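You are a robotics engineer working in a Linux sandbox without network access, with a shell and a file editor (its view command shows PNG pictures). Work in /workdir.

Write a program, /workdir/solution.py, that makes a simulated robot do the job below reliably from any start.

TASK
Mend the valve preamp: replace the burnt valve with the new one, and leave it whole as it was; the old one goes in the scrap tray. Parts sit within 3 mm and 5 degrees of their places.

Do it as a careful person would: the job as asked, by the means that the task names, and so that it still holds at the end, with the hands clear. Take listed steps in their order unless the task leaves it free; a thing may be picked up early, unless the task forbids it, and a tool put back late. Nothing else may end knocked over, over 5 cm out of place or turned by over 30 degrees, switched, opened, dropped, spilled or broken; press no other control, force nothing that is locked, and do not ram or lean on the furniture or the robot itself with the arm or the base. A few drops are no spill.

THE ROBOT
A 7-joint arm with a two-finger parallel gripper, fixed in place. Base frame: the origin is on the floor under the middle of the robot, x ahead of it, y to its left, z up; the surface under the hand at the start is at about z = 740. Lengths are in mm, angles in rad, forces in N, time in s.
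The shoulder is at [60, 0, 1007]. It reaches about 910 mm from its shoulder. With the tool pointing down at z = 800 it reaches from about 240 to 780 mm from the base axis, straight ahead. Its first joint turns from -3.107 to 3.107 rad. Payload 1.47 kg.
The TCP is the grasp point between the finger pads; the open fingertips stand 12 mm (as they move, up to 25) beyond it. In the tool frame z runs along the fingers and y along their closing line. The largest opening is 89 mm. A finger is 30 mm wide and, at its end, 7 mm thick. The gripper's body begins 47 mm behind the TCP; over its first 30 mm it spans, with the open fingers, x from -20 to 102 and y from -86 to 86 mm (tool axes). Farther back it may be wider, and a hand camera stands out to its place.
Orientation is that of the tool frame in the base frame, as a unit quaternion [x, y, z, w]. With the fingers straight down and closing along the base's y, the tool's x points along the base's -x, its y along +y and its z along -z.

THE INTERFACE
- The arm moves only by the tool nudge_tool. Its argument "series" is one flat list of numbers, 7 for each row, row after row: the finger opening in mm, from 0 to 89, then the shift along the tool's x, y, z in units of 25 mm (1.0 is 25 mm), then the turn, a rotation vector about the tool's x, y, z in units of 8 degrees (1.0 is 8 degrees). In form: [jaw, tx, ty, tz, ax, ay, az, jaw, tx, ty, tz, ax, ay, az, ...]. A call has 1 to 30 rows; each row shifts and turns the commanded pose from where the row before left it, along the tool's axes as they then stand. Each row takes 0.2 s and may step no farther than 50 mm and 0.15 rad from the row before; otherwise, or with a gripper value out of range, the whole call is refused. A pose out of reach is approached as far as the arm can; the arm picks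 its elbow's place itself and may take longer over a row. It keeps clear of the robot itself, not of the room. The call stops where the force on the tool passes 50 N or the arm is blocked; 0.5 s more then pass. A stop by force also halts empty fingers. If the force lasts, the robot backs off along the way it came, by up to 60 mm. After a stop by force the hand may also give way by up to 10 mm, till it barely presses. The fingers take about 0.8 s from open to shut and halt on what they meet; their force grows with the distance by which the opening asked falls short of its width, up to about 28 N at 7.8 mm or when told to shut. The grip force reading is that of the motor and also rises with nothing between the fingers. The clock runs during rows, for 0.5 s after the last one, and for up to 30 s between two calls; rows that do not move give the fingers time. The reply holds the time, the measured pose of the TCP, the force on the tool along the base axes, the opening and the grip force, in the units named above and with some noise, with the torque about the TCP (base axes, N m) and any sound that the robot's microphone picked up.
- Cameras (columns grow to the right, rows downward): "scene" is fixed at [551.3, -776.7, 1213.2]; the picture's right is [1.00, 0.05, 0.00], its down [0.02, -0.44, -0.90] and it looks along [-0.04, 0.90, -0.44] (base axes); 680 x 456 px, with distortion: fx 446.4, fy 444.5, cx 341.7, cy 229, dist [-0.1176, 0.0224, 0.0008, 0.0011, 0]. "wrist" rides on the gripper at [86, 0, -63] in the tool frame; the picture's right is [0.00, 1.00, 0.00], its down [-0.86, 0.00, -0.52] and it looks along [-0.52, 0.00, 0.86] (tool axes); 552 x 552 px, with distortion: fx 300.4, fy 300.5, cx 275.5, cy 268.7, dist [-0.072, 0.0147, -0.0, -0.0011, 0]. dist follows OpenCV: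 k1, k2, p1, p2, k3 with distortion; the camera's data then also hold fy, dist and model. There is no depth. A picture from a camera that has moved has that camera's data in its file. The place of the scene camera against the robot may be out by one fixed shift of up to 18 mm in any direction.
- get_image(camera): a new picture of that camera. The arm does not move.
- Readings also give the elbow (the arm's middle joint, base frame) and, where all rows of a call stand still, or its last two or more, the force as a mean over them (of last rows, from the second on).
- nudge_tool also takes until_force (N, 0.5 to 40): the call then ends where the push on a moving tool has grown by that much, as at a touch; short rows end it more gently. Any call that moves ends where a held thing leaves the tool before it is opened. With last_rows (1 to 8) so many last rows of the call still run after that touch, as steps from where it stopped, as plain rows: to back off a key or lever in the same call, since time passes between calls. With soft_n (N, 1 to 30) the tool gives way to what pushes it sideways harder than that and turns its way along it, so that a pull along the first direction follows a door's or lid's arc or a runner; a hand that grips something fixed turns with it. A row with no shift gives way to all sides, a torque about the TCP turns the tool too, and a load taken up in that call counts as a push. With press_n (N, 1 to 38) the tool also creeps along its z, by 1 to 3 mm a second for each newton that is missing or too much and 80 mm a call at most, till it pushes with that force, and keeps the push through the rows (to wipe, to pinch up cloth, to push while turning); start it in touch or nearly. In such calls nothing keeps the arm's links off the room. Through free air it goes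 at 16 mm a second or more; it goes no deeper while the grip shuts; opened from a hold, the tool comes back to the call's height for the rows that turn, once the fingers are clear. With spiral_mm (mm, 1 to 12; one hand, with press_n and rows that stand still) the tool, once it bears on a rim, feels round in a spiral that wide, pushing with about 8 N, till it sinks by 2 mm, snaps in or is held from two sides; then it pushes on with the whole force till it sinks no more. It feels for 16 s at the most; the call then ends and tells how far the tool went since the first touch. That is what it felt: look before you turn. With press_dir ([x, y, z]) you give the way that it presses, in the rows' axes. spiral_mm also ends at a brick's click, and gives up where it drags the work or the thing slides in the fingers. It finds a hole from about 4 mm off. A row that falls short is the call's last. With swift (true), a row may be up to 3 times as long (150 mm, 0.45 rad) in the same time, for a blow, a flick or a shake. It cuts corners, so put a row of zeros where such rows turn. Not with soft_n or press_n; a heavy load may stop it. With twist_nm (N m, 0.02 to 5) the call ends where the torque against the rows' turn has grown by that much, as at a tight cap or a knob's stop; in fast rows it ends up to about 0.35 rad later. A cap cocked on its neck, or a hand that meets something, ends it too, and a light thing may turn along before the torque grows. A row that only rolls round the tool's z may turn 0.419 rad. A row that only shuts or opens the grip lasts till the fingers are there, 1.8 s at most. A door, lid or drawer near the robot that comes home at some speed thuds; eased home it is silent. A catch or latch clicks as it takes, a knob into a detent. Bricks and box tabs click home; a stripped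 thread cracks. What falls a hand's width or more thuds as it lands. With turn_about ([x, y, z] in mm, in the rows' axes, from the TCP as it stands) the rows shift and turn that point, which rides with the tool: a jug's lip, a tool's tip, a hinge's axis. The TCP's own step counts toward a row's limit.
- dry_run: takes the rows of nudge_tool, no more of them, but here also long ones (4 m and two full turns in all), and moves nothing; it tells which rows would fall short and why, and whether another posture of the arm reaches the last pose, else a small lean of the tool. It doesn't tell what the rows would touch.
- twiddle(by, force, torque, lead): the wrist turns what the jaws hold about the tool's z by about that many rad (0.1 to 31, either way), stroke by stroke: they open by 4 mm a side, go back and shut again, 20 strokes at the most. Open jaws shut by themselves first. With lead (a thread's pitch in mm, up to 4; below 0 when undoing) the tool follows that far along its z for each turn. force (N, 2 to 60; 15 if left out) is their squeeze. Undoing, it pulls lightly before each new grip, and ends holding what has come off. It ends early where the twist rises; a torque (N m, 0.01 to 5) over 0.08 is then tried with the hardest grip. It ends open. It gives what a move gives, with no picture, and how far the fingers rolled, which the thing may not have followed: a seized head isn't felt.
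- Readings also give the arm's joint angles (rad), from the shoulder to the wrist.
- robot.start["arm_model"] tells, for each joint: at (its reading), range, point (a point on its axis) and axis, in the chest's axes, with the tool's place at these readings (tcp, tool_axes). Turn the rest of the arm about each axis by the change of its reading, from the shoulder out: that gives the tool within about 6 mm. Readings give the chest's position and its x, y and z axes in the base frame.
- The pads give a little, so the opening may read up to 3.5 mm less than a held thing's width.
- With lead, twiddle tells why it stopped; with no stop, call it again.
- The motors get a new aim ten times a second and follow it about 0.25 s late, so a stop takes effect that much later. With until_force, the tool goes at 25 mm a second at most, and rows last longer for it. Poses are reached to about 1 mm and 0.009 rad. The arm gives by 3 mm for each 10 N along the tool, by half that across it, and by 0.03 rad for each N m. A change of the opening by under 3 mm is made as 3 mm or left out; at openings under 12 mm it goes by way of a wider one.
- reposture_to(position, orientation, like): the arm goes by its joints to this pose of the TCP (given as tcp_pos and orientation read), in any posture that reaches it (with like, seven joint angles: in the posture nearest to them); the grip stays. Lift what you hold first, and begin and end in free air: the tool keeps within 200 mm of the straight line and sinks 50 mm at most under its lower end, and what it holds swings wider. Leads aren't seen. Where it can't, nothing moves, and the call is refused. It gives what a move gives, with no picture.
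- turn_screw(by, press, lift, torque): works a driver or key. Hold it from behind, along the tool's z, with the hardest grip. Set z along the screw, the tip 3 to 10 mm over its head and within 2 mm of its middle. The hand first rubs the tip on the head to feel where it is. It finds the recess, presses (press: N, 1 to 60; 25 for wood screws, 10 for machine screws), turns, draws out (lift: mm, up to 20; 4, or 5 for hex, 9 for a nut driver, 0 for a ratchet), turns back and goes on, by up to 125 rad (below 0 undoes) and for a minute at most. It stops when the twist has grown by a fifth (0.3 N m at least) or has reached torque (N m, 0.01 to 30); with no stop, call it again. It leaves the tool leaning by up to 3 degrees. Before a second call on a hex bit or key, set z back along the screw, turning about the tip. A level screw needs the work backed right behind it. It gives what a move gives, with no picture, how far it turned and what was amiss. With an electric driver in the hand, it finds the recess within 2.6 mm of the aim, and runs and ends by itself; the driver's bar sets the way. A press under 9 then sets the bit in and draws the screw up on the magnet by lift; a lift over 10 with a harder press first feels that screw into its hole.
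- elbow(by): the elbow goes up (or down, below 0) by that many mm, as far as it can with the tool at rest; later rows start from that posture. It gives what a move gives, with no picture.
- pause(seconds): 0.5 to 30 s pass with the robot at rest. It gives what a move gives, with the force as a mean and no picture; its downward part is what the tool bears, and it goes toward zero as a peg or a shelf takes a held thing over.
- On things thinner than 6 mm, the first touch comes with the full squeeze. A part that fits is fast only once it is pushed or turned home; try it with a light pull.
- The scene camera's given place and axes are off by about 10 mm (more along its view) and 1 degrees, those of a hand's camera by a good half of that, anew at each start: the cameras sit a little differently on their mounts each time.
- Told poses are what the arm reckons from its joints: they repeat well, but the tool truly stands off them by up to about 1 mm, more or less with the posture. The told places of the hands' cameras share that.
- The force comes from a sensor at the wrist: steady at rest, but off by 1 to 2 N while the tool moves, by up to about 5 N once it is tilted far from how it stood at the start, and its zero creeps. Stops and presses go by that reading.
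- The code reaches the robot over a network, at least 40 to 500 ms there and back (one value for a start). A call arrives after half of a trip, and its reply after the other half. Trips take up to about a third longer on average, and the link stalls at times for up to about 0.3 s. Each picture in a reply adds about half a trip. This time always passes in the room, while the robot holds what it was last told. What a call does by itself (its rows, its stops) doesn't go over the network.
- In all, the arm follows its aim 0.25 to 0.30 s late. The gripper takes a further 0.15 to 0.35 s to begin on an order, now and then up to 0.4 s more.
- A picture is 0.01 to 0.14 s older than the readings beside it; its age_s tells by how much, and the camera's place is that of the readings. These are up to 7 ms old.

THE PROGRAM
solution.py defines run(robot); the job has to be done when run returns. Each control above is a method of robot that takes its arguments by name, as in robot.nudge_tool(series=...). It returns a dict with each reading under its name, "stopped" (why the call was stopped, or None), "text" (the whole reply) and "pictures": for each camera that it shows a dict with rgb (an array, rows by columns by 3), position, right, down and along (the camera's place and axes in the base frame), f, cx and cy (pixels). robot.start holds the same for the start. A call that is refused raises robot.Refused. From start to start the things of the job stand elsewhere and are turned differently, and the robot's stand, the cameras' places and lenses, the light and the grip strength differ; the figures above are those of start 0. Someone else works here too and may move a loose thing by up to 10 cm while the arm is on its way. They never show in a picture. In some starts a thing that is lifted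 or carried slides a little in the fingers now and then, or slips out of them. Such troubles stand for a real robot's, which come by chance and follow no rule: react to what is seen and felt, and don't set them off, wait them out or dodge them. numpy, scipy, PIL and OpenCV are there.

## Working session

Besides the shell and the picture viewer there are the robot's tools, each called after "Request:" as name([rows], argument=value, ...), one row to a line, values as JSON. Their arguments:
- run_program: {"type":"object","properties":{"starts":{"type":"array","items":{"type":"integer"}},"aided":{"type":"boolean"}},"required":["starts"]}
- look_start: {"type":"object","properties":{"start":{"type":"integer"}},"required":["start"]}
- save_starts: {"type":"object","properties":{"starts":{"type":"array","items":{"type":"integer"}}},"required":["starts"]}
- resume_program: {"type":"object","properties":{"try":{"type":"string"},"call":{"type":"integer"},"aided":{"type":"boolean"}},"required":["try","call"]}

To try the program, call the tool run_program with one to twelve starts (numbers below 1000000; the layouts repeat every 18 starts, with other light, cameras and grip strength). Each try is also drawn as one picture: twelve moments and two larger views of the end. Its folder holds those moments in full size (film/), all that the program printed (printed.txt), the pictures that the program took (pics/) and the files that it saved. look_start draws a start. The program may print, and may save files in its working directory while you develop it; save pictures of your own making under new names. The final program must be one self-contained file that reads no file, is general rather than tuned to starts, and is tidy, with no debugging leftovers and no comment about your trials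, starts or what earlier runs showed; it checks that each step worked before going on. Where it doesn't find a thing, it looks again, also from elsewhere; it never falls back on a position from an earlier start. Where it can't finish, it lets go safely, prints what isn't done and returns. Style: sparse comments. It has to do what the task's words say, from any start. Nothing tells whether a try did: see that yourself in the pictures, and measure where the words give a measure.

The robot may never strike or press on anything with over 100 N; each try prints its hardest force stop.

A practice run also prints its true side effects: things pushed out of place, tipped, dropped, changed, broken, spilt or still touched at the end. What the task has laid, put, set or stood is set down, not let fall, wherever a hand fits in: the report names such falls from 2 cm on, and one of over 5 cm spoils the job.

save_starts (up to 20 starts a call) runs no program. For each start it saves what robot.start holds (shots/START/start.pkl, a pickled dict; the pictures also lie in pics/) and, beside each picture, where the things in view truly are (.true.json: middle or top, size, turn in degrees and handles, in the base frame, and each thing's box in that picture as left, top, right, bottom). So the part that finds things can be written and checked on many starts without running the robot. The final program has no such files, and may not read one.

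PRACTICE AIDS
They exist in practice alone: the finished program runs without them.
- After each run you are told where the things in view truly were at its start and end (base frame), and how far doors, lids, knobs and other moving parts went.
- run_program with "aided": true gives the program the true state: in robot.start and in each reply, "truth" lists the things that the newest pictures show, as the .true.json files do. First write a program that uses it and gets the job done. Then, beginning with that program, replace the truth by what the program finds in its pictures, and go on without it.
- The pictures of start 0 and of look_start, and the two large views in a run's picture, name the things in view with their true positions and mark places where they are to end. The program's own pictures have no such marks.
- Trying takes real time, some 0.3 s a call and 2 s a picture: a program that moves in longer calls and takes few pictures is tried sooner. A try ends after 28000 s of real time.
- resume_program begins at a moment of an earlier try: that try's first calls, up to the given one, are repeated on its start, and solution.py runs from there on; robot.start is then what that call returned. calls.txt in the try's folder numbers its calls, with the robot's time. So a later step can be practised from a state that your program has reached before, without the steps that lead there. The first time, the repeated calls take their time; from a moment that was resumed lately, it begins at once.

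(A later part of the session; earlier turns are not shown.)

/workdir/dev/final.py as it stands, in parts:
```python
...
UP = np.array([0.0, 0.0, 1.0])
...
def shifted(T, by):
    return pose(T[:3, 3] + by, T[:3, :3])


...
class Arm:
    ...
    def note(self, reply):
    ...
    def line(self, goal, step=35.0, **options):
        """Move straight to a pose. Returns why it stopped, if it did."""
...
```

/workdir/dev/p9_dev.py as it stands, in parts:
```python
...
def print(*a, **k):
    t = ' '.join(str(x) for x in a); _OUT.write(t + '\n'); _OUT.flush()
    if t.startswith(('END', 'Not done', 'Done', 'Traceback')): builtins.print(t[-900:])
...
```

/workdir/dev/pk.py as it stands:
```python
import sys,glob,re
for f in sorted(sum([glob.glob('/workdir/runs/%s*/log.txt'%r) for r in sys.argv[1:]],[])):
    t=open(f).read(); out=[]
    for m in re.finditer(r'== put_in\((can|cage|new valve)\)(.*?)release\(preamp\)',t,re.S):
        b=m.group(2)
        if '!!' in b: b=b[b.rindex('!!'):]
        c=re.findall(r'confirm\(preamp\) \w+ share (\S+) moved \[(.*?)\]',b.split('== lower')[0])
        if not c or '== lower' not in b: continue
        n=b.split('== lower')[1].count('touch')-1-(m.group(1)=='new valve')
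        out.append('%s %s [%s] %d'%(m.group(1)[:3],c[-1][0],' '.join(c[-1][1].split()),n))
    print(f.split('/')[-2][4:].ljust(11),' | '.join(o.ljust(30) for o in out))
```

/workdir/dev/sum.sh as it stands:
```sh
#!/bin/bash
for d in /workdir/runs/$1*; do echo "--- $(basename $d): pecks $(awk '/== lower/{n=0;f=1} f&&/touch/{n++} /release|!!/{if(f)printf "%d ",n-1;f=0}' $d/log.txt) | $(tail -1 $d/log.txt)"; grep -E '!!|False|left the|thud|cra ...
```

Request:
run_program(starts=[216,217,218,219,220,221,222,223,224,225,226,227], aided=true)

```text
start 216: the program ran to its end; ended at 482 s after 307 calls; force stops 0; side effects: none; picture: runs/028_start216/film.png
truly, at the start (base frame, mm): valve preamp middle [442.0, -6.0, 792.0], turned -105.0 degrees; new valve middle [485.0, 259.0, 755.0], turned -69.0 degrees; shield can middle [444.0, 45.0, 843.0], turned -105.0 degrees; guard cage middle [444.0, 45.0, 855.0], turned -105.0 degrees; scrap tray top [601.0, -271.0, 744.0], turned -67.0 degrees
truly, at the end (base frame, mm): valve preamp middle [442.0, -6.0, 792.0], turned -105.0 degrees; shield can middle [444.0, 45.0, 843.0], turned -106.0 degrees; guard cage middle [444.0, 45.0, 855.0], turned -105.0 degrees; burnt valve middle [599.0, -270.0, 759.0], turned -155.0 degrees; scrap tray top [601.0, -271.0, 744.0], turned -67.0 degrees; valve holder middle [590.0, 220.0, 751.0], turned -90.0 degrees
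END t=482 calls 307 pics 41 cpu 58

start 217: the program ran to its end; ended at 708 s after 397 calls; force stops 0; side effects: none; picture: runs/028_start217/film.png
truly, at the start (base frame, mm): valve preamp middle [396.0, 313.0, 792.0], turned -37.0 degrees; new valve middle [478.0, 116.0, 755.0], turned 38.0 degrees; shield can middle [349.0, 333.0, 843.0], turned -37.0 degrees; guard cage middle [349.0, 333.0, 855.0], turned -37.0 degrees; scrap tray top [471.0, -36.0, 744.0], turned -97.0 degrees; valve holder middle [590.0, 370.0, 751.0], turned -90.0 degrees
truly, at the end (base frame, mm): valve preamp middle [396.0, 313.0, 792.0], turned -37.0 degrees; shield can middle [349.0, 333.0, 843.0], turned -36.0 degrees; guard cage middle [349.0, 333.0, 855.0], turned -37.0 degrees; burnt valve middle [467.0, -35.0, 759.0], turned 3.0 degrees; scrap tray top [471.0, -36.0, 744.0], turned -97.0 degrees; valve holder middle [590.0, 370.0, 751.0], turned -90.0 degrees
END t=708 calls 397 pics 46 cpu 64

start 218: the program ran to its end; ended at 597 s after 343 calls; force stops 0; side effects: none; picture: runs/028_start218/film.png
truly, at the start (base frame, mm): valve preamp middle [433.0, 78.0, 792.0], turned -122.0 degrees; new valve middle [453.0, 258.0, 755.0], turned -27.0 degrees; shield can middle [450.0, 127.0, 843.0], turned -122.0 degrees; guard cage middle [450.0, 127.0, 855.0], turned -122.0 degrees; scrap tray top [517.0, -192.0, 744.0], turned -65.0 degrees; scrap tray middle [517.0, -192.0, 752.0], turned -65.0 degrees
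truly, at the end (base frame, mm): valve preamp middle [433.0, 78.0, 792.0], turned -122.0 degrees; shield can middle [450.0, 127.0, 843.0], turned -119.0 degrees; guard cage middle [450.0, 127.0, 855.0], turned -122.0 degrees; burnt valve middle [518.0, -194.0, 759.0], turned -41.0 degrees; scrap tray top [517.0, -192.0, 744.0], turned -65.0 degrees; valve holder middle [590.0, 269.0, 751.0], turned -90.0 degrees
END t=596 calls 343 pics 46 cpu 67

start 219: the program ran to its end; ended at 626 s after 404 calls; force stops 0; side effects: none; picture: runs/028_start219/film.png
truly, at the start (base frame, mm): valve preamp middle [369.0, 527.0, 792.0], turned -46.0 degrees; new valve middle [194.0, 710.0, 755.0], turned 72.0 degrees; shield can middle [326.0, 555.0, 843.0], turned -46.0 degrees; guard cage middle [326.0, 555.0, 855.0], turned -46.0 degrees; scrap tray top [639.0, 385.0, 744.0], turned -30.0 degrees
truly, at the end (base frame, mm): valve preamp middle [369.0, 527.0, 792.0], turned -46.0 degrees; shield can middle [326.0, 555.0, 843.0], turned -46.0 degrees; guard cage middle [326.0, 555.0, 855.0], turned -46.0 degrees; burnt valve middle [638.0, 385.0, 759.0], turned 49.0 degrees; scrap tray top [639.0, 385.0, 744.0], turned -30.0 degrees; valve holder middle [297.0, 750.0, 751.0], turned -45.0 degrees
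END t=626 calls 400 pics 54 cpu 64

start 220: the program ran to its end; ended at 491 s after 327 calls; force stops 0; side effects: none; picture: runs/028_start220/film.png
truly, at the start (base frame, mm): valve preamp middle [321.0, 375.0, 792.0], turned -49.0 degrees; new valve middle [144.0, 475.0, 755.0], turned -151.0 degrees; shield can middle [280.0, 405.0, 843.0], turned -49.0 degrees; guard cage middle [280.0, 405.0, 855.0], turned -49.0 degrees; scrap tray top [579.0, 423.0, 744.0], turned -13.0 degrees
truly, at the end (base frame, mm): valve preamp middle [321.0, 375.0, 792.0], turned -49.0 degrees; shield can middle [280.0, 405.0, 843.0], turned -49.0 degrees; guard cage middle [280.0, 405.0, 855.0], turned -49.0 degrees; burnt valve middle [578.0, 422.0, 759.0], turned -100.0 degrees; scrap tray top [579.0, 423.0, 744.0], turned -13.0 degrees; scrap tray middle [579.0, 423.0, 752.0], turned -13.0 degrees; valve holder middle [262.0, 714.0, 751.0], turned -45.0 degrees
END t=491 calls 327 pics 45 cpu 61

start 221: the program ran to its end; ended at 537 s after 374 calls; force stops 0; side effects: none; picture: runs/028_start221/film.png
truly, at the start (base frame, mm): valve preamp middle [239.0, 589.0, 792.0], turned -41.0 degrees; new valve middle [436.0, 493.0, 755.0], turned -103.0 degrees; shield can middle [194.0, 613.0, 843.0], turned -41.0 degrees; guard cage middle [194.0, 613.0, 855.0], turned -41.0 degrees; scrap tray top [559.0, 354.0, 744.0], turned -58.0 degrees
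truly, at the end (base frame, mm): valve preamp middle [239.0, 589.0, 792.0], turned -41.0 degrees; shield can middle [194.0, 613.0, 843.0], turned -33.0 degrees; guard cage middle [194.0, 613.0, 855.0], turned -41.0 degrees; burnt valve middle [560.0, 352.0, 759.0], turned -157.0 degrees; scrap tray top [559.0, 354.0, 744.0], turned -58.0 degrees; valve holder middle [368.0, 679.0, 751.0], turned -45.0 degrees
END t=537 calls 374 pics 47 cpu 62

start 222: the program ran to its end; ended at 550 s after 352 calls; force stops 0; side effects: none; picture: runs/028_start222/film.png
truly, at the start (base frame, mm): valve preamp middle [612.0, 61.0, 792.0], turned -109.0 degrees; new valve middle [608.0, 316.0, 755.0], turned 34.0 degrees; shield can middle [617.0, 112.0, 843.0], turned -109.0 degrees; guard cage middle [617.0, 112.0, 855.0], turned -109.0 degrees; scrap tray top [833.0, -161.0, 744.0], turned -59.0 degrees
truly, at the end (base frame, mm): valve preamp middle [612.0, 61.0, 792.0], turned -109.0 degrees; shield can middle [617.0, 112.0, 843.0], turned -110.0 degrees; guard cage middle [617.0, 112.0, 855.0], turned -109.0 degrees; burnt valve middle [830.0, -160.0, 759.0], turned 29.0 degrees; scrap tray top [833.0, -161.0, 744.0], turned -59.0 degrees; valve holder middle [790.0, 320.0, 751.0], turned -90.0 degrees
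END t=550 calls 350 pics 46 cpu 57

start 223: the program ran to its end; ended at 523 s after 320 calls; force stops 0; side effects: none; picture: runs/028_start223/film.png
truly, at the start (base frame, mm): valve preamp middle [382.0, 270.0, 792.0], turned -47.0 degrees; new valve middle [237.0, 456.0, 755.0], turned -37.0 degrees; shield can middle [340.0, 298.0, 843.0], turned -47.0 degrees; guard cage middle [340.0, 298.0, 855.0], turned -47.0 degrees; scrap tray top [533.0, 341.0, 744.0], turned -55.0 degrees; valve holder middle [297.0, 608.0, 751.0], turned -45.0 degrees
truly, at the end (base frame, mm): valve preamp middle [382.0, 270.0, 792.0], turned -47.0 degrees; shield can middle [340.0, 298.0, 843.0], turned -47.0 degrees; guard cage middle [340.0, 298.0, 855.0], turned -47.0 degrees; burnt valve middle [529.0, 338.0, 759.0], turned -146.0 degrees; scrap tray top [533.0, 341.0, 744.0], turned -55.0 degrees; scrap tray middle [533.0, 341.0, 752.0], turned -55.0 degrees; valve holder middle [297.0, 608.0, 751.0], turned -45.0 degrees
END t=522 calls 320 pics 43 cpu 57

start 224: the program ran to its end; ended at 558 s after 313 calls; force stops 0; side effects: none; picture: runs/028_start224/film.png
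truly, at the start (base frame, mm): valve preamp middle [438.0, -468.0, 792.0], turned -72.0 degrees; new valve middle [686.0, -349.0, 755.0], turned -66.0 degrees; shield can middle [411.0, -424.0, 843.0], turned -72.0 degrees; guard cage middle [411.0, -424.0, 855.0], turned -72.0 degrees; scrap tray top [274.0, -613.0, 744.0], turned -133.0 degrees; scrap tray middle [274.0, -613.0, 752.0], turned -133.0 degrees
truly, at the end (base frame, mm): valve preamp middle [438.0, -468.0, 792.0], turned -72.0 degrees; shield can middle [411.0, -424.0, 843.0], turned -71.0 degrees; guard cage middle [411.0, -424.0, 855.0], turned -72.0 degrees; burnt valve middle [273.0, -609.0, 759.0], turned 137.0 degrees; scrap tray top [274.0, -613.0, 744.0], turned -133.0 degrees; scrap tray middle [274.0, -613.0, 752.0], turned -133.0 degrees
END t=558 calls 311 pics 39 cpu 54

start 225: the program ran to its end; ended at 522 s after 308 calls; force stops 0; side effects: none; picture: runs/028_start225/film.png
truly, at the start (base frame, mm): valve preamp middle [564.0, -90.0, 792.0], turned -78.0 degrees; new valve middle [752.0, 98.0, 755.0], turned -140.0 degrees; shield can middle [542.0, -44.0, 843.0], turned -78.0 degrees; guard cage middle [542.0, -44.0, 855.0], turned -78.0 degrees; scrap tray top [754.0, -280.0, 744.0], turned -87.0 degrees
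truly, at the end (base frame, mm): valve preamp middle [563.0, -90.0, 792.0], turned -78.0 degrees; shield can middle [541.0, -44.0, 843.0], turned -77.0 degrees; guard cage middle [541.0, -44.0, 855.0], turned -78.0 degrees; burnt valve middle [747.0, -280.0, 759.0], turned -177.0 degrees; scrap tray top [754.0, -280.0, 744.0], turned -87.0 degrees
END t=522 calls 308 pics 44 cpu 75

start 226: the program ran to its end; ended at 485 s after 319 calls; force stops 0; side effects: none; picture: runs/028_start226/film.png
truly, at the start (base frame, mm): valve preamp middle [212.0, 458.0, 792.0], turned -49.0 degrees; new valve middle [343.0, 699.0, 755.0], turned 67.0 degrees; shield can middle [170.0, 488.0, 843.0], turned -49.0 degrees; guard cage middle [170.0, 488.0, 855.0], turned -49.0 degrees; scrap tray top [594.0, 355.0, 744.0], turned -14.0 degrees
truly, at the end (base frame, mm): valve preamp middle [212.0, 458.0, 792.0], turned -49.0 degrees; shield can middle [170.0, 488.0, 843.0], turned -49.0 degrees; guard cage middle [170.0, 488.0, 855.0], turned -49.0 degrees; burnt valve middle [590.0, 351.0, 759.0], turned -104.0 degrees; scrap tray top [594.0, 355.0, 744.0], turned -14.0 degrees; valve holder middle [256.0, 658.0, 751.0], turned -82.0 degrees
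END t=484 calls 319 pics 42 cpu 52

start 227: the program ran to its end; ended at 550 s after 321 calls; force stops 0; side effects: none; picture: runs/028_start227/film.png
truly, at the start (base frame, mm): valve preamp middle [316.0, 364.0, 792.0], turned -37.0 degrees; new valve middle [213.0, 495.0, 755.0], turned -141.0 degrees; shield can middle [269.0, 385.0, 843.0], turned -37.0 degrees; guard cage middle [269.0, 385.0, 855.0], turned -37.0 degrees; scrap tray top [595.0, 256.0, 744.0], turned -42.0 degrees; scrap tray middle [595.0, 256.0, 752.0], turned -42.0 degrees
truly, at the end (base frame, mm): valve preamp middle [316.0, 364.0, 792.0], turned -37.0 degrees; shield can middle [269.0, 385.0, 843.0], turned -37.0 degrees; guard cage middle [269.0, 385.0, 855.0], turned -37.0 degrees; burnt valve middle [595.0, 253.0, 759.0], turned 49.0 degrees; scrap tray top [595.0, 256.0, 744.0], turned -42.0 degrees; valve holder middle [262.0, 644.0, 751.0], turned -45.0 degrees
END t=550 calls 319 pics 41 cpu 61
```

```bash
cd /workdir; dev/sum.sh 028 130 8; for d in runs/028*; do echo -n "$(grep -c "heard.*snap" $d/log.txt) "; done; echo; python3 dev/pk.py 028; for d in runs/028*; do echo -n "$(basename $d | cut -c10-): "; awk '/put_in\(new valve\)/{f=1} /push_home\(new valve\)/{if(f)exit} f&&/stripe/{s=$2} f&&/gauge/{match($0,/yaw -?[0-9.]+/); y=substr($0,RSTART,RLENGTH)} f&&/plan/{match($0,/yaw -?[0-9.]+/); t=substr($0,RSTART,RLENGTH)} END{printf "stripe %s truth %s target %s; ", s,y,t}' $d/log.txt; done
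```

```text
--- 028_start216: pecks 2 0 0 0 1 1 0  | END t=482 calls 307 pics 41 cpu 58
--- 028_start217: pecks 1 0 0 0 1 3 0 1 0  | END t=708 calls 397 pics 46 cpu 64
--- 028_start218: pecks 0 1 0 0 0 1 0 0  | END t=596 calls 343 pics 46 cpu 67
      [294] nudge_tool [390.9 452.3 914.5] F [-0.2 -0.2  0. ] w 0.0 heard None | stopped in row 3: the held thing left the tool; t
   !! pick(cage): the cage has left the hand
--- 028_start219: pecks 0 1 0 0 0 1 1 0 0  | END t=626 calls 400 pics 54 cpu 64
   confirm(cage) False share 0.20 moved [0. 0. 0.] 0.0 [0.1s]
   !! pick(cage): the cage was not where it had been
--- 028_start220: pecks 1 0 0 0 1 0 0  | END t=491 calls 327 pics 45 cpu 61
   confirm(cage) False share 0.17 moved [0. 0. 0.] 0.0 [0.1s]
   !! pick(cage): the cage was not where it had been
--- 028_start221: pecks 0 1 0 0 0 2 1 1 0  | END t=537 calls 374 pics 47 cpu 62
--- 028_start222: pecks 1 0 0 0 1 1 0 0  | END t=550 calls 350 pics 46 cpu 57
--- 028_start223: pecks 1 0 0 0 1 1 0 0  | END t=522 calls 320 pics 43 cpu 57
--- 028_start224: pecks 1 0 0 0 1 1 0  | END t=558 calls 311 pics 39 cpu 54
--- 028_start225: pecks 1 0 0 0 1 0 0  | END t=522 calls 308 pics 44 cpu 75
      [86] nudge_tool [541.1 -43.3 963.4] F [-0.8  0.2 -0.4] w 0.0 heard snap | stopped in row 3: the held thing left the tool; th
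   !! pick(cage): the cage has left the hand
--- 028_start226: pecks 1 0 0 0 1 1 0  | END t=484 calls 319 pics 42 cpu 52
--- 028_start227: pecks 0 1 0 0 0 1 0 0  | END t=550 calls 319 pics 41 cpu 61
3 3 3 3 3 3 3 3 3 4 3 3 
start216    new 0.98 [0.4 -0.5 0.3] 0      | can 0.97 [0.6 -1.1 -0.1] 1     | cag 0.89 [0. 0.5 -0.1] 0      
start217    new 0.84 [-1.3 -0.2 0.2] 0     | can 0.86 [-0.4 -0.8 -0.2] 3    | cag 0.71 [0.9 1. 0.] 0         | cag 0.83 [0.2 -0.3 -0.] 1      | cag 0.84 [-0.2 -0.1 -0.2] 0   
start218    new 0.94 [0.6 0.4 0.1] 0       | can 0.99 [0.3 -0.6 -0.1] 0     | cag 0.84 [-0.1 1.1 0.2] 0     
start219    new 0.85 [-0.8 -0.9 -0.2] 0    | can 0.99 [0.1 -0.2 -0.3] 0     | cag 0.79 [0.6 0.2 -0.1] 0     
start220    new 0.81 [-0.1 0.2 -0.1] 0     | can 0.95 [1. -0.1 0.2] 0       | cag 0.74 [-0.6 -0.2 -0.1] 0   
start221    new 0.81 [0.2 0. -0.1] 1       | new 0.80 [-0.7 -0.5 0.1] 0     | can 0.97 [0.2 0.6 0.3] 1       | cag 0.73 [-0.2 -0. 0.1] 0     
start222    new 0.88 [-0.2 -0.1 -0.2] 0    | can 0.84 [0.3 -0.3 -0.] 0      | cag 0.80 [0.2 0.2 0.1] 0      
start223    new 0.82 [0.1 0.2 0.2] 0       | new 0.92 [0.2 0. 0.] 0         | can 0.91 [0.2 -0.2 -0.2] 0     | cag 0.76 [-0.4 -0.2 -0.1] 0   
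start224    new 0.91 [0.5 -0.4 -0.2] 0     | can 0.85 [0.1 -0.8 -0.5] 1     | cag 0.73 [0.6 0.3 -0.2] 0     
start225    new 0.91 [0.6 0.1 0.2] 0       | can 0.87 [-0.9 -0. -0.2] 0     | cag 0.76 [1. 0.3 -0.] 0       
start226    new 0.99 [0.7 0.8 0.1] 0       | can 0.98 [0.4 -0.2 0.1] 1      | cag 0.80 [-0.3 -0.1 -0.2] 0   
start227    new 0.85 [-0.3 1.1 0.6] 0      | can 0.80 [0.3 1.2 0.2] 0       | cag 0.92 [-0.8 0.2 0.] 0      
216: stripe -1.3 truth yaw -105.0 target yaw -105.3; 217: stripe 2.1 truth yaw -36.0 target yaw -36.8; 218: stripe 0.6 truth yaw -121.0 target yaw -122.1; 219: stripe -2.0 truth yaw -48.0 target yaw -45.9; 220: stripe -0.3 truth yaw -49.0 target yaw -49.2; 221: stripe 1.0 truth yaw -41.0 target yaw -41.9; 222: stripe -0.4 truth yaw -110.0 target yaw -109.4; 223: stripe 1.5 truth yaw -45.0 target yaw -47.1; 224: stripe -0.0 truth yaw -72.0 target yaw -71.6; 225: stripe 1.4 truth yaw -77.0 target yaw -77.7; 226: stripe -0.3 truth yaw -49.0 target yaw -49.1; 227: stripe 0.3 truth yaw -35.0 target yaw -37.1; 
```

```bash
cd /workdir; grep -v picture runs/028_start217/log.txt | cut -c1-175 | sed 's/stopped in row.*//; s/nudge_tool//' | awk '/put_in\(cage\)/{f=1} f' | grep -v -E "== (pick|lower)"; echo; for r in 025_start125 ; do grep -v picture runs/$r/log.txt | cut -c1-175 | sed 's/stopped in row.*//; s/nudge_tool//' | awk '/put_in\(cage\)/{f=1} f' | grep -v -E "== (pick|lower)"; done
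```

```text
== put_in(cage) t=474 call 270
   plan(cage,preamp) tilt -0 spin 180 target [347.5 332.5 794.2] yaw -36.4 tilt 0.0 [0.9s]
   confirm(cage) True share 0.93 moved [ 0.4 -0.4  0.1] 0.1 [0.0s]
   plan(cage,preamp) tilt -0 spin 180 target [347.5 332.5 794.2] yaw -36.4 tilt 0.0 [0.0s]
   follow() best 0.89 (first 0.52) moved [-6.6  0.  -0.4] rot [-0.   2.6 -3.4] middle [344.7 334.6 974.5] | truth [345.0, 335.0, 975.0] yaw -40.0 tilt 3 [2.6s]
   confirm(preamp) True share 0.71 moved [0.9 1.  0. ] 0.6 [0.3s]
      [298]  [349.  333.6 924.7] F [0.6 1.2 0.4] w 25.9 heard None | 
   confirm(cage) True share 0.82 moved [-0.  -0.   0.4] -0.5 [0.0s]
   release(preamp) cage [348.4 333.5 794.6] yaw -36.2 tilt 0.0 [0.0s]
== push_home(cage) t=530 call 302
      [306]  [348.3 333.4 941.6] F [0.4 1.2 1.1] w 0.0 heard None | 
      [307]  [350.5 336.3 941.6] F [0.1 1.  1.4] w 0.0 heard None | 
      [308]  [352.4 339.1 941.8] F [-0.4  0.4  1.8] w 0.0 heard None | 
      [309]  [355.4 342.4 941.8] F [0.7 1.7 1.4] w 0.0 heard None | 
== put_in(cage) t=554 call 311
   plan(cage,preamp) tilt -0 spin 15 target [348.4 333.6 794.2] yaw -35.8 tilt 0.0 [0.8s]
   confirm(preamp) True share 0.93 moved [-0.3 -0.3 -0.1] -1.0 [0.0s]
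   plan(cage,preamp) tilt -0 spin 15 target [348.2 333.2 794.2] yaw -36.7 tilt 0.0 [0.0s]
   follow() best 0.77 (first 0.77) moved [ 0.2 -0.1  0.8] rot [ 0.  -0.1  0.3] middle [348.4 333.4 975.7] | truth [349.0, 334.0, 976.0] yaw -36.0 tilt 0 [2.8s]
   confirm(preamp) True share 0.83 moved [ 0.2 -0.3 -0. ] 0.0 [0.1s]
      [336]  [349.1 333.2 928. ] F [0.  0.9 0.1] w 25.7 heard None | 
   follow() best 0.86 (first 0.86) moved [-0.4 -0.1 -0.8] rot [-0.   0.2  3.5] middle [348.3 333.3 863.6] | truth [349.0, 333.0, 863.0] yaw -33.0 tilt 0 [0.0s]
      [342]  [348.8 333.1 924.9] F [-0.2  1.3  0. ] w 25.7 heard None | 
   confirm(cage) True share 0.83 moved [-0.5  0.5  0.6] 0.4 [0.0s]
   release(preamp) cage [347.8 333.4 794.7] yaw -36.3 tilt 0.0 [0.1s]
== push_home(cage) t=612 call 346
      [350]  [348.7 333.  941.5] F [0.3 1.2 0.5] w 0.0 heard None | 
      [351]  [350.6 335.6 941.5] F [0.1 0.6 0.9] w 0.0 heard None | 
      [352]  [352.8 338.2 941.6] F [0.  0.6 1.4] w 0.0 heard None | 
      [353]  [355.6 341.6 941.5] F [0.7 1.6 1.2] w 0.0 heard None | 
== put_in(cage) t=636 call 355
   plan(cage,preamp) tilt -0 spin 15 target [348.3 333.  794.1] yaw -36.7 tilt 0.0 [0.9s]
   confirm(preamp) True share 0.93 moved [ 0.2  0.2 -0.1] -0.0 [0.0s]
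   plan(cage,preamp) tilt 0 spin 15 target [348.5 333.1 794. ] yaw -36.8 tilt 0.0 [0.0s]
   follow() best 0.76 (first 0.74) moved [ 0.2 -0.1  0.6] rot [-0.  -0.1 -0.2] middle [349.  332.8 975.5] | truth [350.0, 332.0, 976.0] yaw -37.0 tilt 0 [2.8s]
   confirm(preamp) True share 0.84 moved [-0.2 -0.1 -0.2] 0.2 [0.1s]
      [385]  [348.9 333.8 924. ] F [0.6 0.8 0.3] w 25.9 heard None | 
   confirm(cage) True share 0.86 moved [-0.2  0.4  0.6] -0.7 [0.0s]
   release(preamp) cage [348.1 333.5 794.4] yaw -37.3 tilt 0.0 [0.0s]
== push_home(cage) t=690 call 389
      [393]  [348.5 333.  941.7] F [0.2 1.  0.7] w 0.0 heard None | 
      [394]  [350.9 335.8 940.6] F [ 0.3  1.2 -0.4] w 0.0 heard snap | 
== withdraw() t=704 call 396
END t=708 calls 397 pics 46 cpu 64

== put_in(cage) t=428 call 284
   plan(cage,preamp) tilt -0 spin -165 target [493.6  46.7 794.1] yaw -95.6 tilt 0.0 [0.7s]
   confirm(cage) True share 0.91 moved [-0.2  0.4 -0.2] 0.1 [0.0s]
   plan(cage,preamp) tilt -0 spin -165 target [493.6  46.7 794.1] yaw -95.6 tilt 0.0 [0.0s]
   follow() best 0.93 (first 0.93) moved [0.2 0.1 0. ] rot [ 0. -0.  0.] middle [493.7  46.7 975.2] | truth [493.0, 47.0, 975.0] yaw -95.0 tilt 0 [0.1s]
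   confirm(preamp) True share 0.85 moved [ 0.3  0.9 -1.7] 0.2 [0.4s]
      [307]  [494.6  48.4 924.7] F [-0.4  0.8  0.8] w 26.0 heard None | 
   confirm(cage) True share 0.82 moved [0.  0.9 2.9] -0.1 [0.0s]
   release(preamp) cage [494.   48.5 795.3] yaw -95.4 tilt 0.0 [0.1s]
== push_home(cage) t=470 call 311
      [315]  [494.3  47.4 941.8] F [-0.2  0.8  0.7] w 0.0 heard None | 
      [316]  [497.4  47.3 941.9] F [-0.3  0.7  1.6] w 0.0 heard None | 
      [317]  [500.8  47.  941.9] F [-0.7  0.5  2.3] w 0.0 heard None | 
      [318]  [505.6  46.7 942.2] F [0.3 1.3 2.3] w 0.0 heard None | 
== put_in(cage) t=491 call 320
   plan(cage,preamp) tilt -0 spin 45 target [493.9  47.6 792.4] yaw -95.3 tilt 0.0 [0.8s]
   confirm(preamp) True share 0.91 moved [0.1 0.6 0. ] -0.6 [0.0s]
   plan(cage,preamp) tilt -0 spin 45 target [494.1  48.2 792.4] yaw -95.9 tilt 0.0 [0.0s]
   follow() best 0.74 (first 0.73) moved [ 0.5 -0.8  0.2] rot [ 0.1 -0.2  0.3] middle [493.3  47.9 973.7] | truth [494.0, 48.0, 974.0] yaw -95.0 tilt 1 [2.3s]
   confirm(preamp) True share 0.83 moved [0.1 0.1 0.3] 0.1 [0.1s]
      [348]  [495.3  47.9 924.7] F [-0.1  0.9  0.6] w 25.5 heard None | 
   confirm(cage) True share 0.85 moved [0.1 0.2 2.6] 0.6 [0.0s]
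   release(preamp) cage [494.3  48.6 795.3] yaw -95.1 tilt 0.0 [0.1s]
== push_home(cage) t=539 call 352
      [356]  [494.1  48.4 942. ] F [-0.2  0.9  0.8] w 0.0 heard None | 
      [357]  [496.   48.  940.6] F [0.5 1.  0.3] w 0.0 heard snap | 
== withdraw() t=551 call 359
END t=555 calls 360 pics 43 cpu 57
```

```bash
cd /workdir; cat > dev/pu.py <<'E'
import sys,glob,re,numpy as np
rows=[]
for f in sorted(sum([glob.glob('/workdir/runs/%s*/log.txt'%r) for r in sys.argv[1:]],[])):
    t=open(f).read()
    for m in re.finditer(r'== push_home\((can|cage|new valve)\).*?\n((?:      .*\n)+)',t):
        P=[(np.array(a.split(),float),'snap' in h) for a,h in re.findall(r'nudge_tool \[(.*?)\] F .*? heard (.*?) \|',m.group(2))]
        if len(P)<2: print('short',f.split('/')[-2],m.group(1),P); continue
        r=P[0][0][:2]-[60,0]; u=r/np.linalg.norm(r); d=P[1][0]-P[0][0]
        rows.append((m.group(1),np.linalg.norm(r),d[:2]@u,u[0]*d[1]-u[1]*d[0],d[2],len(P)-1,P[-1][1]))
for n in ('new valve','can','cage'):
    R=[r for r in rows if r[0]==n]; print(n,len(R),'pushes',np.bincount([r[5] for r in R]),'no snap',sum(not r[6] for r in R))
    A=np.array([r[1:6] for r in R])
    for lo,hi in((300,420),(420,480),(480,540),(540,600),(600,700)):
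        a=A[(A[:,0]>lo)&(A[:,0]<=hi)]
        if len(a): print('   reach',lo,hi,len(a),'radial %.1f±%.1f side %.1f±%.1f dz %.1f'%(a[:,1].mean(),a[:,1].std(),a[:,2].mean(),a[:,2].std(),a[:,3].mean()),'multi',(a[:,4]>1).sum())
E
python3 dev/pu.py 022 023 024 025 026 027 028; grep -m1 -o "stopped in row 1[0-9].*" runs/028_start217/log.txt; grep -n "^30[6-9] " runs/028_start217/calls.txt; ls runs/028_start217
```

```text
new valve 59 pushes [ 0 59] no snap 0
   reach 300 420 13 radial 3.1±0.5 side 0.1±0.5 dz -1.1 multi 0
   reach 420 480 15 radial 3.1±0.9 side 0.2±0.4 dz -1.1 multi 0
   reach 480 540 12 radial 2.8±1.1 side -0.3±0.4 dz -1.1 multi 0
   reach 540 600 10 radial 3.0±1.0 side 0.1±0.3 dz -1.1 multi 0
   reach 600 700 9 radial 1.9±1.1 side 0.3±0.5 dz -1.1 multi 0
can 58 pushes [ 0 58] no snap 0
   reach 300 420 13 radial 0.8±0.4 side 0.0±0.3 dz -1.1 multi 0
   reach 420 480 15 radial 0.5±0.4 side -0.1±0.1 dz -1.2 multi 0
   reach 480 540 12 radial 0.8±0.3 side 0.0±0.2 dz -1.2 multi 0
   reach 540 600 10 radial 0.5±0.3 side 0.1±0.3 dz -1.2 multi 0
   reach 600 700 8 radial 0.8±0.2 side -0.2±0.2 dz -1.2 multi 0
cage 61 pushes [ 0 53  4  4] no snap 5
   reach 300 420 14 radial 1.4±0.8 side 0.2±0.5 dz -0.9 multi 1
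   reach 420 480 18 radial 1.6±1.1 side 0.0±0.3 dz -0.9 multi 4
   reach 480 540 11 radial 1.1±0.4 side 0.1±0.5 dz -1.0 multi 1
   reach 540 600 10 radial 0.6±0.4 side -0.1±0.4 dz -1.1 multi 0
   reach 600 700 8 radial 0.8±0.8 side 0.0±0.2 dz -0.8 multi 2
stopped in row 12: touch; the commanded pose now l
306:306 537.4 s nudge_tool
307:307 541.4 s nudge_tool
308:308 546.0 s nudge_tool
309:309 550.9 s nudge_tool
calls.txt
film
film.png
log.pkl
log.txt
pics
printed.txt
solution.py
```

```bash
cd /workdir; cat dev/final.py > solution.py; cat >> solution.py <<'E'


def run(robot):
    np.set_printoptions(precision=1, suppress=True)
    arm = Arm.__new__(Arm); arm.robot = robot; arm.sounds = ""; arm.held = None; arm.jaw = 0.0
    arm.note(robot.start); arm.aim = arm.tool.copy()
    p0 = arm.tool[:3, 3].copy()
    arm.line(shifted(arm.aim, 5 * UP)); rest = arm.force; arm.line(shifted(arm.aim, -5 * UP))
    for gain in (0.0, 0.12):
        a0 = arm.aim.copy()
        for k in range(14):
            push = arm.force - rest
            print(gain, 'aim', arm.aim[:3, 3] - p0, 'at', arm.tool[:3, 3] - p0, 'F', push, arm.sounds)
            if 'snap' in arm.sounds or push[2] > 28: break
            arm.line(shifted(arm.aim, gain * push * [1, 1, 0] - 1.5 * UP))
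        arm.line(a0, 2)
        if 'snap' in arm.sounds: break
    arm.line(shifted(arm.aim, 40 * UP), 10)
E
```

```text
(no output)
```

Request:
resume_program(try="028_start217", call=306, aided=true)

```text
start 217: the program ran to its end; ended at 554 s after 13 calls; force stops 0; side effects: none; picture: runs/029_start217/film.png
truly, at the start (base frame, mm): valve preamp middle [396.0, 313.0, 792.0], turned -37.0 degrees; new valve middle [478.0, 116.0, 755.0], turned 38.0 degrees; shield can middle [349.0, 333.0, 843.0], turned -37.0 degrees; guard cage middle [349.0, 333.0, 855.0], turned -37.0 degrees; scrap tray top [471.0, -36.0, 744.0], turned -97.0 degrees; valve holder middle [590.0, 370.0, 751.0], turned -90.0 degrees
truly, at the end (base frame, mm): valve preamp middle [396.0, 313.0, 792.0], turned -37.0 degrees; shield can middle [349.0, 333.0, 843.0], turned -36.0 degrees; guard cage middle [349.0, 333.0, 855.0], turned -37.0 degrees; burnt valve middle [467.0, -35.0, 759.0], turned 3.0 degrees; scrap tray top [471.0, -36.0, 744.0], turned -97.0 degrees; valve holder middle [590.0, 370.0, 751.0], turned -90.0 degrees
0.0 aim [0. 0. 0.] at [0.2 0.5 0. ] F [0.2 0.4 0.2] 
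0.0 aim [ 0.   0.  -1.5] at [0.2 0.5 0. ] F [0.2 0.2 2.4] 
0.0 aim [ 0.  0. -3.] at [ 0.4  0.8 -0.1] F [-0.5 -0.6  5.7] 
0.0 aim [ 0.   0.  -4.5] at [ 0.7  1.2 -0.2] F [-0.7 -1.2  7.4] 
0.0 aim [ 0.  0. -6.] at [ 1.1  1.3 -0.2] F [-1.4 -1.2 10.3] 
0.0 aim [ 0.   0.  -7.5] at [ 1.   1.5 -0.3] F [-0.8 -1.7 11.9] 
0.0 aim [ 0.  0. -9.] at [ 1.4  2.3 -0.5] F [-0.9 -1.5 14.9] 
0.0 aim [  0.    0.  -10.5] at [ 1.8  2.5 -0.6] F [-1.2 -1.2 15.9] 
0.0 aim [  0.   0. -12.] at [ 1.7  2.5 -0.7] F [-1.4 -1.7 18.9] 
0.0 aim [  0.    0.  -13.5] at [ 0.7  0.9 -1.4] F [-6.6 -7.6 22.9] snap
```

```bash
cd /workdir; ls; cat dev/build.sh; wc -l dev/p*.py; grep -n "def " dev/p6_job.py
```

```text
__pycache__
dev
m.png
m2.png
m_scene0.png
m_scene1.png
m_wrist0.png
m_wrist1.png
pics
runs
shots
solution.py
start0
#!/bin/bash
cd /workdir/dev
python3 - "$@" <<'P'
import sys
parts=['p0_head','p1_kin','p2_geo','p3_view','p4_fit','p4b_find','p5_arm','p6_job']
src='\n\n\n'.join(open(p+'.py').read().strip('\n') for p in parts)+'\n'
open('final.py','w').write(src)
open('/workdir/solution.py','w').write(src+(open('p9_dev.py').read() if 'final' not in sys.argv else ''))
P
python3 -m pyflakes final.py 2>/dev/null || python3 -m py_compile /workdir/solution.py
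   97 dev/p0_head.py
   59 dev/p1_kin.py
  117 dev/p2_geo.py
   65 dev/p3_view.py
  214 dev/p4_fit.py
  195 dev/p4b_find.py
  183 dev/p5_arm.py
  710 dev/p6_job.py
  109 dev/p9_dev.py
   11 dev/pk.py
   15 dev/pu.py
 1775 total
14:def hold(name, tilt, spin, depth=15.0, slide=0.0):
24:def standing_holds(name, tilts, depth=15.0):
28:def lying_holds(name, tilts, rolls=(0, 12, -12), slides=(0,)):
33:def laid(name, ground, grasp, roll=0.0):
38:def centred(in_hand, name):
51:    def __init__(self, robot):
60:    def bearing(self, place):
63:    def seat(self, name):
66:    def middle(self, name):
69:    def upright(self, name):
72:    def move_with(self, name, T):
79:    def scenery(self, name):
86:    def floor_at(self, place):
93:    def look_down(self, azimuth, reach):
97:    def look_over(self, azimuths):
100:    def look_round(self, place, distance, things):
108:    def survey(self, offset):
131:    def calibrate(self, far_views, offset):
143:    def search(self, name, views, centre, radius):
152:    def find_fixture(self, name, least, views):
162:    def relocate(self, name):
177:    def likely_rests(self, name, views, centre, radius):
191:    def all_rests(self, name, centre):
207:    def best_rest(self, name, views, starts, play=1.0):
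211:        def match(T, reaches):
224:    def inspect(self, name, place, thorough=False):
242:    def hunt(self, name, offset, views=None):
257:    def locate(self, name):
269:    def confirm(self, name, view):
294:    def follow(self, view, gauged=False):
304:        def match(start, play):
325:    def read_stripe(self):
349:    def spots(self, room, name, count=8):
371:    def rate(self, poses, name, things, lift):
384:    def lift_for(self, name, where):
387:    def plan(self, name, holds, where, targets):
404:    def pick(self, name, grasp):
429:    def hover(self, name, where, target):
445:    def gauge(self, target):
463:    def lower(self, target, catches, force):
471:        def goal(height):
474:        def above():
502:    def release(self, where, T):
513:    def transfer(self, name, holds, where, targets):
526:    def stand(self, name, where, stands):
539:    def lay_handy(self, name, later):
552:    def park(self, name):
558:    def in_holder(self, spin):
561:    def stand_up(self, name):
566:    def scrap(self, name):
573:    def find_stripe(self, name):
581:    def put_in(self, name):
584:    def seated(self, name):
592:    def push_home(self, name):
615:    def next_step(self):
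636:    def set_aside(self, name):
646:    def recover(self, name, again):
661:    def work(self):
686:    def withdraw(self):
697:    def undone(self):
703:def run(robot):
```

```bash
cd /workdir; cat dev/p5_arm.py
```

```text
# ---------------------------------------------------------------- the arm

class Arm:
    def __init__(self, robot):
        self.robot = robot
        self.kin = Kinematics(robot.start)
        self.things = {}
        self.held = None
        self.in_hand = self.as_taken = None
        self.mount = np.zeros(6)
        self.sounds = ""
        self.note(robot.start)
        self.aim = self.tool.copy()
        self.jaw = 89.0
        picture = robot.start["pictures"]["wrist"]
        self.told_lens = inverse(self.tool) @ View(picture).told

    @property
    def lens(self):
        return nudged(self.told_lens, self.mount)

    def note(self, reply):
        self.reply = reply
        self.tool = pose(reply["tcp_pos"], Rotation.from_quat(reply["orientation"]).as_matrix())
        self.joints = np.array(reply["joint angles"])
        self.width = reply["width"]
        self.force = np.array(reply["force"])
        self.sounds += str(reply.get("heard") or "")
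        if reply["stopped"]:
            self.aim = self.tool.copy()
        return reply["stopped"]

    def picture(self, camera="wrist"):
        """A picture, taken once the arm has come to rest."""
        self.note(self.robot.pause(seconds=0.5))
        picture = self.robot.get_image(camera=camera)["pictures"][camera]
        if camera != "wrist":
            return View(picture)
        view = View(picture, self.tool, self.width)
        view.told[:3, 3] = carry(self.tool, self.told_lens[:3, 3])
        view.mount = self.mount
        return view

    def line(self, goal, step=35.0, **options):
        """Move straight to a pose. Returns why it stopped, if it did."""
        shift, spin = goal[:3, 3] - self.aim[:3, 3], turn_of(self.aim[:3, :3].T @ goal[:3, :3])
        n = int(max(1, np.ceil(np.linalg.norm(shift) / step), np.ceil(np.linalg.norm(spin) / 0.1)))
        rows = [[self.jaw, *((self.aim[:3, :3] @ turn(spin * i / n)).T @ shift / n / 25), *(spin / n / rad(8))]
                for i in range(n)]
        self.aim = goal.copy()
        for i in range(0, n, 30):
            stopped = self.note(self.robot.nudge_tool(series=np.ravel(rows[i:i + 30]).tolist(), **options))
            if stopped:
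                return stopped
        return None

    def settle(self, goal, within=0.4):
        """Move to a pose in free air and take out the arm's own error."""
        self.line(goal, 20)
        for _ in range(4):
            if apart(self.tool, goal) < within:
                break
            self.line(pose(self.aim[:3, 3] + 0.8 * (goal[:3, 3] - self.tool[:3, 3]), goal[:3, :3]))

    def grip(self, opening):
        self.jaw = float(opening)
        self.note(self.robot.nudge_tool(series=[self.jaw, 0, 0, 0, 0, 0, 0]))

    def clearance(self, q, opening, things, load=None):
        """Least gap of the fingers, and of the rest of the arm with its load, at each posture."""
        T, joints, _ = self.kin.forward(np.asarray(q))
        fingers = np.vstack([s.skin(15) for s in finger_solids(opening)])
        body = PALM_POINTS if load is None else np.vstack([PALM_POINTS, load])
        along = np.linspace(0, 1, 7)[:, None]
        links = np.concatenate([joints[:, a, None] * (1 - along) + joints[:, b, None] * along
                                for a, b in ((1, 3), (3, 5))], 1)
        rest = np.minimum(gap(spread(T, body), things).min(1), gap(links, things).min(1) - 75)
        return gap(spread(T, fingers), things).min(1), rest

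    def load(self):
        return carry(self.in_hand, SKIN[self.held]) if self.held else None

    def route(self, goal, q):
        """Heights by which to rise before and to come down after the sweep of the joints."""
        opening = max(self.width, self.jaw)
        ends = self.clearance([self.joints, q], opening, self.things, self.load())
        need = np.minimum(np.minimum(*ends) - 3, 30)
        rises = [0, 40, 80, 130, 190, 260]
        starts = [shifted(self.aim, h * UP) for h in rises]
        goals = [shifted(goal, h * UP) for h in rises]
        qa, ca = self.kin.solve(starts, self.joints)
        qb, cb = self.kin.solve(goals, q)
        qa[0], ca[0] = self.joints, 0
        s = np.linspace(0, 1, 25)[:, None]
        wanted = np.interp(s[:, 0], [0, 0.25, 0.75, 1], [need[0], 30, 30, need[1]])
        if apart(self.aim, goal) < 100:
            wanted = np.minimum(wanted, need.max())
        best = None
        for i, j in sorted(np.ndindex(6, 6), key=sum):
            if np.isfinite(ca[i] + cb[j]):
                gaps = np.minimum(*self.clearance(qa[i] * (1 - s) + qb[j] * s, opening, self.things, self.load()))
                spare = (gaps - wanted).min()
                if spare >= 0:
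                    return starts[i], goals[j], qb[j]
                if gaps.min() > min(8, need.min()) and (best is None or spare > best[0]):
                    best = spare, starts[i], goals[j], qb[j]
        if best is None:
            raise NoWay("no free way for the arm")
        return best[1:]

    def travel(self, goal, q=None):
        if q is None:
            (q,), (cost,) = self.kin.solve([goal])
            if not np.isfinite(cost):
                raise NoWay("a place is out of reach")
        start, end, q_end = self.route(goal, q)
        if apart(start, self.aim) > 1:
            self.expect(self.line(start))
        q_start = self.joints.copy()
        legs = int(np.ceil(np.abs(q_end - q_start)[:6].max() / 1.1 + 1e-6))
        for k in range(1, legs + 1):
            like = q_start + (q_end - q_start) * k / legs
            self.sweep(end if k == legs else self.kin.forward(like[None])[0][0], like)
        if apart(end, goal) > 1:
            self.expect(self.line(goal))

    def sweep(self, goal, like):
        try:
            reply = self.robot.reposture_to(position=goal[:3, 3].tolist(), like=like.tolist(),
                                            orientation=Rotation.from_matrix(goal[:3, :3]).as_quat().tolist())
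        except self.robot.Refused:
            for T in self.kin.forward(np.linspace(self.joints, like, 5)[1:-1])[0]:
                self.expect(self.line(T))
            self.expect(self.line(goal))
        else:
            self.aim = goal.copy()
            self.expect(self.note(reply))

    def check_load(self):
        if self.held and self.width < WIDTH[self.held] - 6:
            raise Trouble(f"the {self.held} has left the hand")

    def expect(self, stopped):
        self.check_load()
        if stopped:
            raise Trouble("the arm was stopped: " + stopped)

    def viewpoint(self, target, azimuth, pitch, distance):
        """Tool pose for the camera to see a point along an azimuth, pitched under the horizon, past any load."""
        along = self.lens[:3, :3] @ rx(0.38 if self.held else 0)[:, 2]
        R = rz(azimuth) @ ry(pitch - np.arctan2(along[2], -along[0])) @ DOWN
        return pose(target - distance * R @ along - R @ self.lens[:3, 3], R)

    def look(self, target, distance, pitches=(90, 75, 60, 45), azimuth=0.0, sector=np.pi, things=None, aim=0.0):
        """Take the handiest free view of a point, from within a sector of azimuths if given."""
        target = np.asarray(target, float)
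        azimuths = azimuth + np.linspace(-sector, sector, 2 * int(sector / 0.27) + 3)
        options = [(a, k, extra) for a in azimuths for k in range(len(pitches)) for extra in (0, 50, 110)]
        poses = np.array([self.viewpoint(target, a, rad(pitches[k]), distance + extra) for a, k, extra in options])
        q, cost = self.kin.solve(poses)
        cost += [0.5 * k + extra / 40 + aim * abs(a - azimuths.mean()) for a, k, extra in options]
        cost += 0.15 * np.abs(q - self.joints).max(1)
        blockers = self.things if things is None else things
        around = target + np.array([[0, 0, 0], [30, 0, 0], [-30, 0, 0], [0, 30, 0], [0, -30, 0]])
        best = None
        for i in np.argsort(cost):
            if not np.isfinite(cost[i]) or (best and cost[i] > best[0]):
                break
            if np.min(self.clearance(q[i:i + 1], max(self.width, self.jaw), self.things, self.load())) < 25:
                continue
            eye = (poses[i] @ self.lens)[:3, 3]
            hidden = np.zeros(len(around), bool)
            for name, T in blockers.items():
                for solid in SOLIDS[name]:
                    hidden |= solid.hides(carry(inverse(T), eye), carry(inverse(T), around))
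            if best is None or cost[i] + 2 * hidden.sum() < best[0]:
                best = cost[i] + 2 * hidden.sum(), i
        if best is None:
            raise NoWay("no free place to look from")
        self.travel(poses[best[1]], q[best[1]])
        return self.picture()
```

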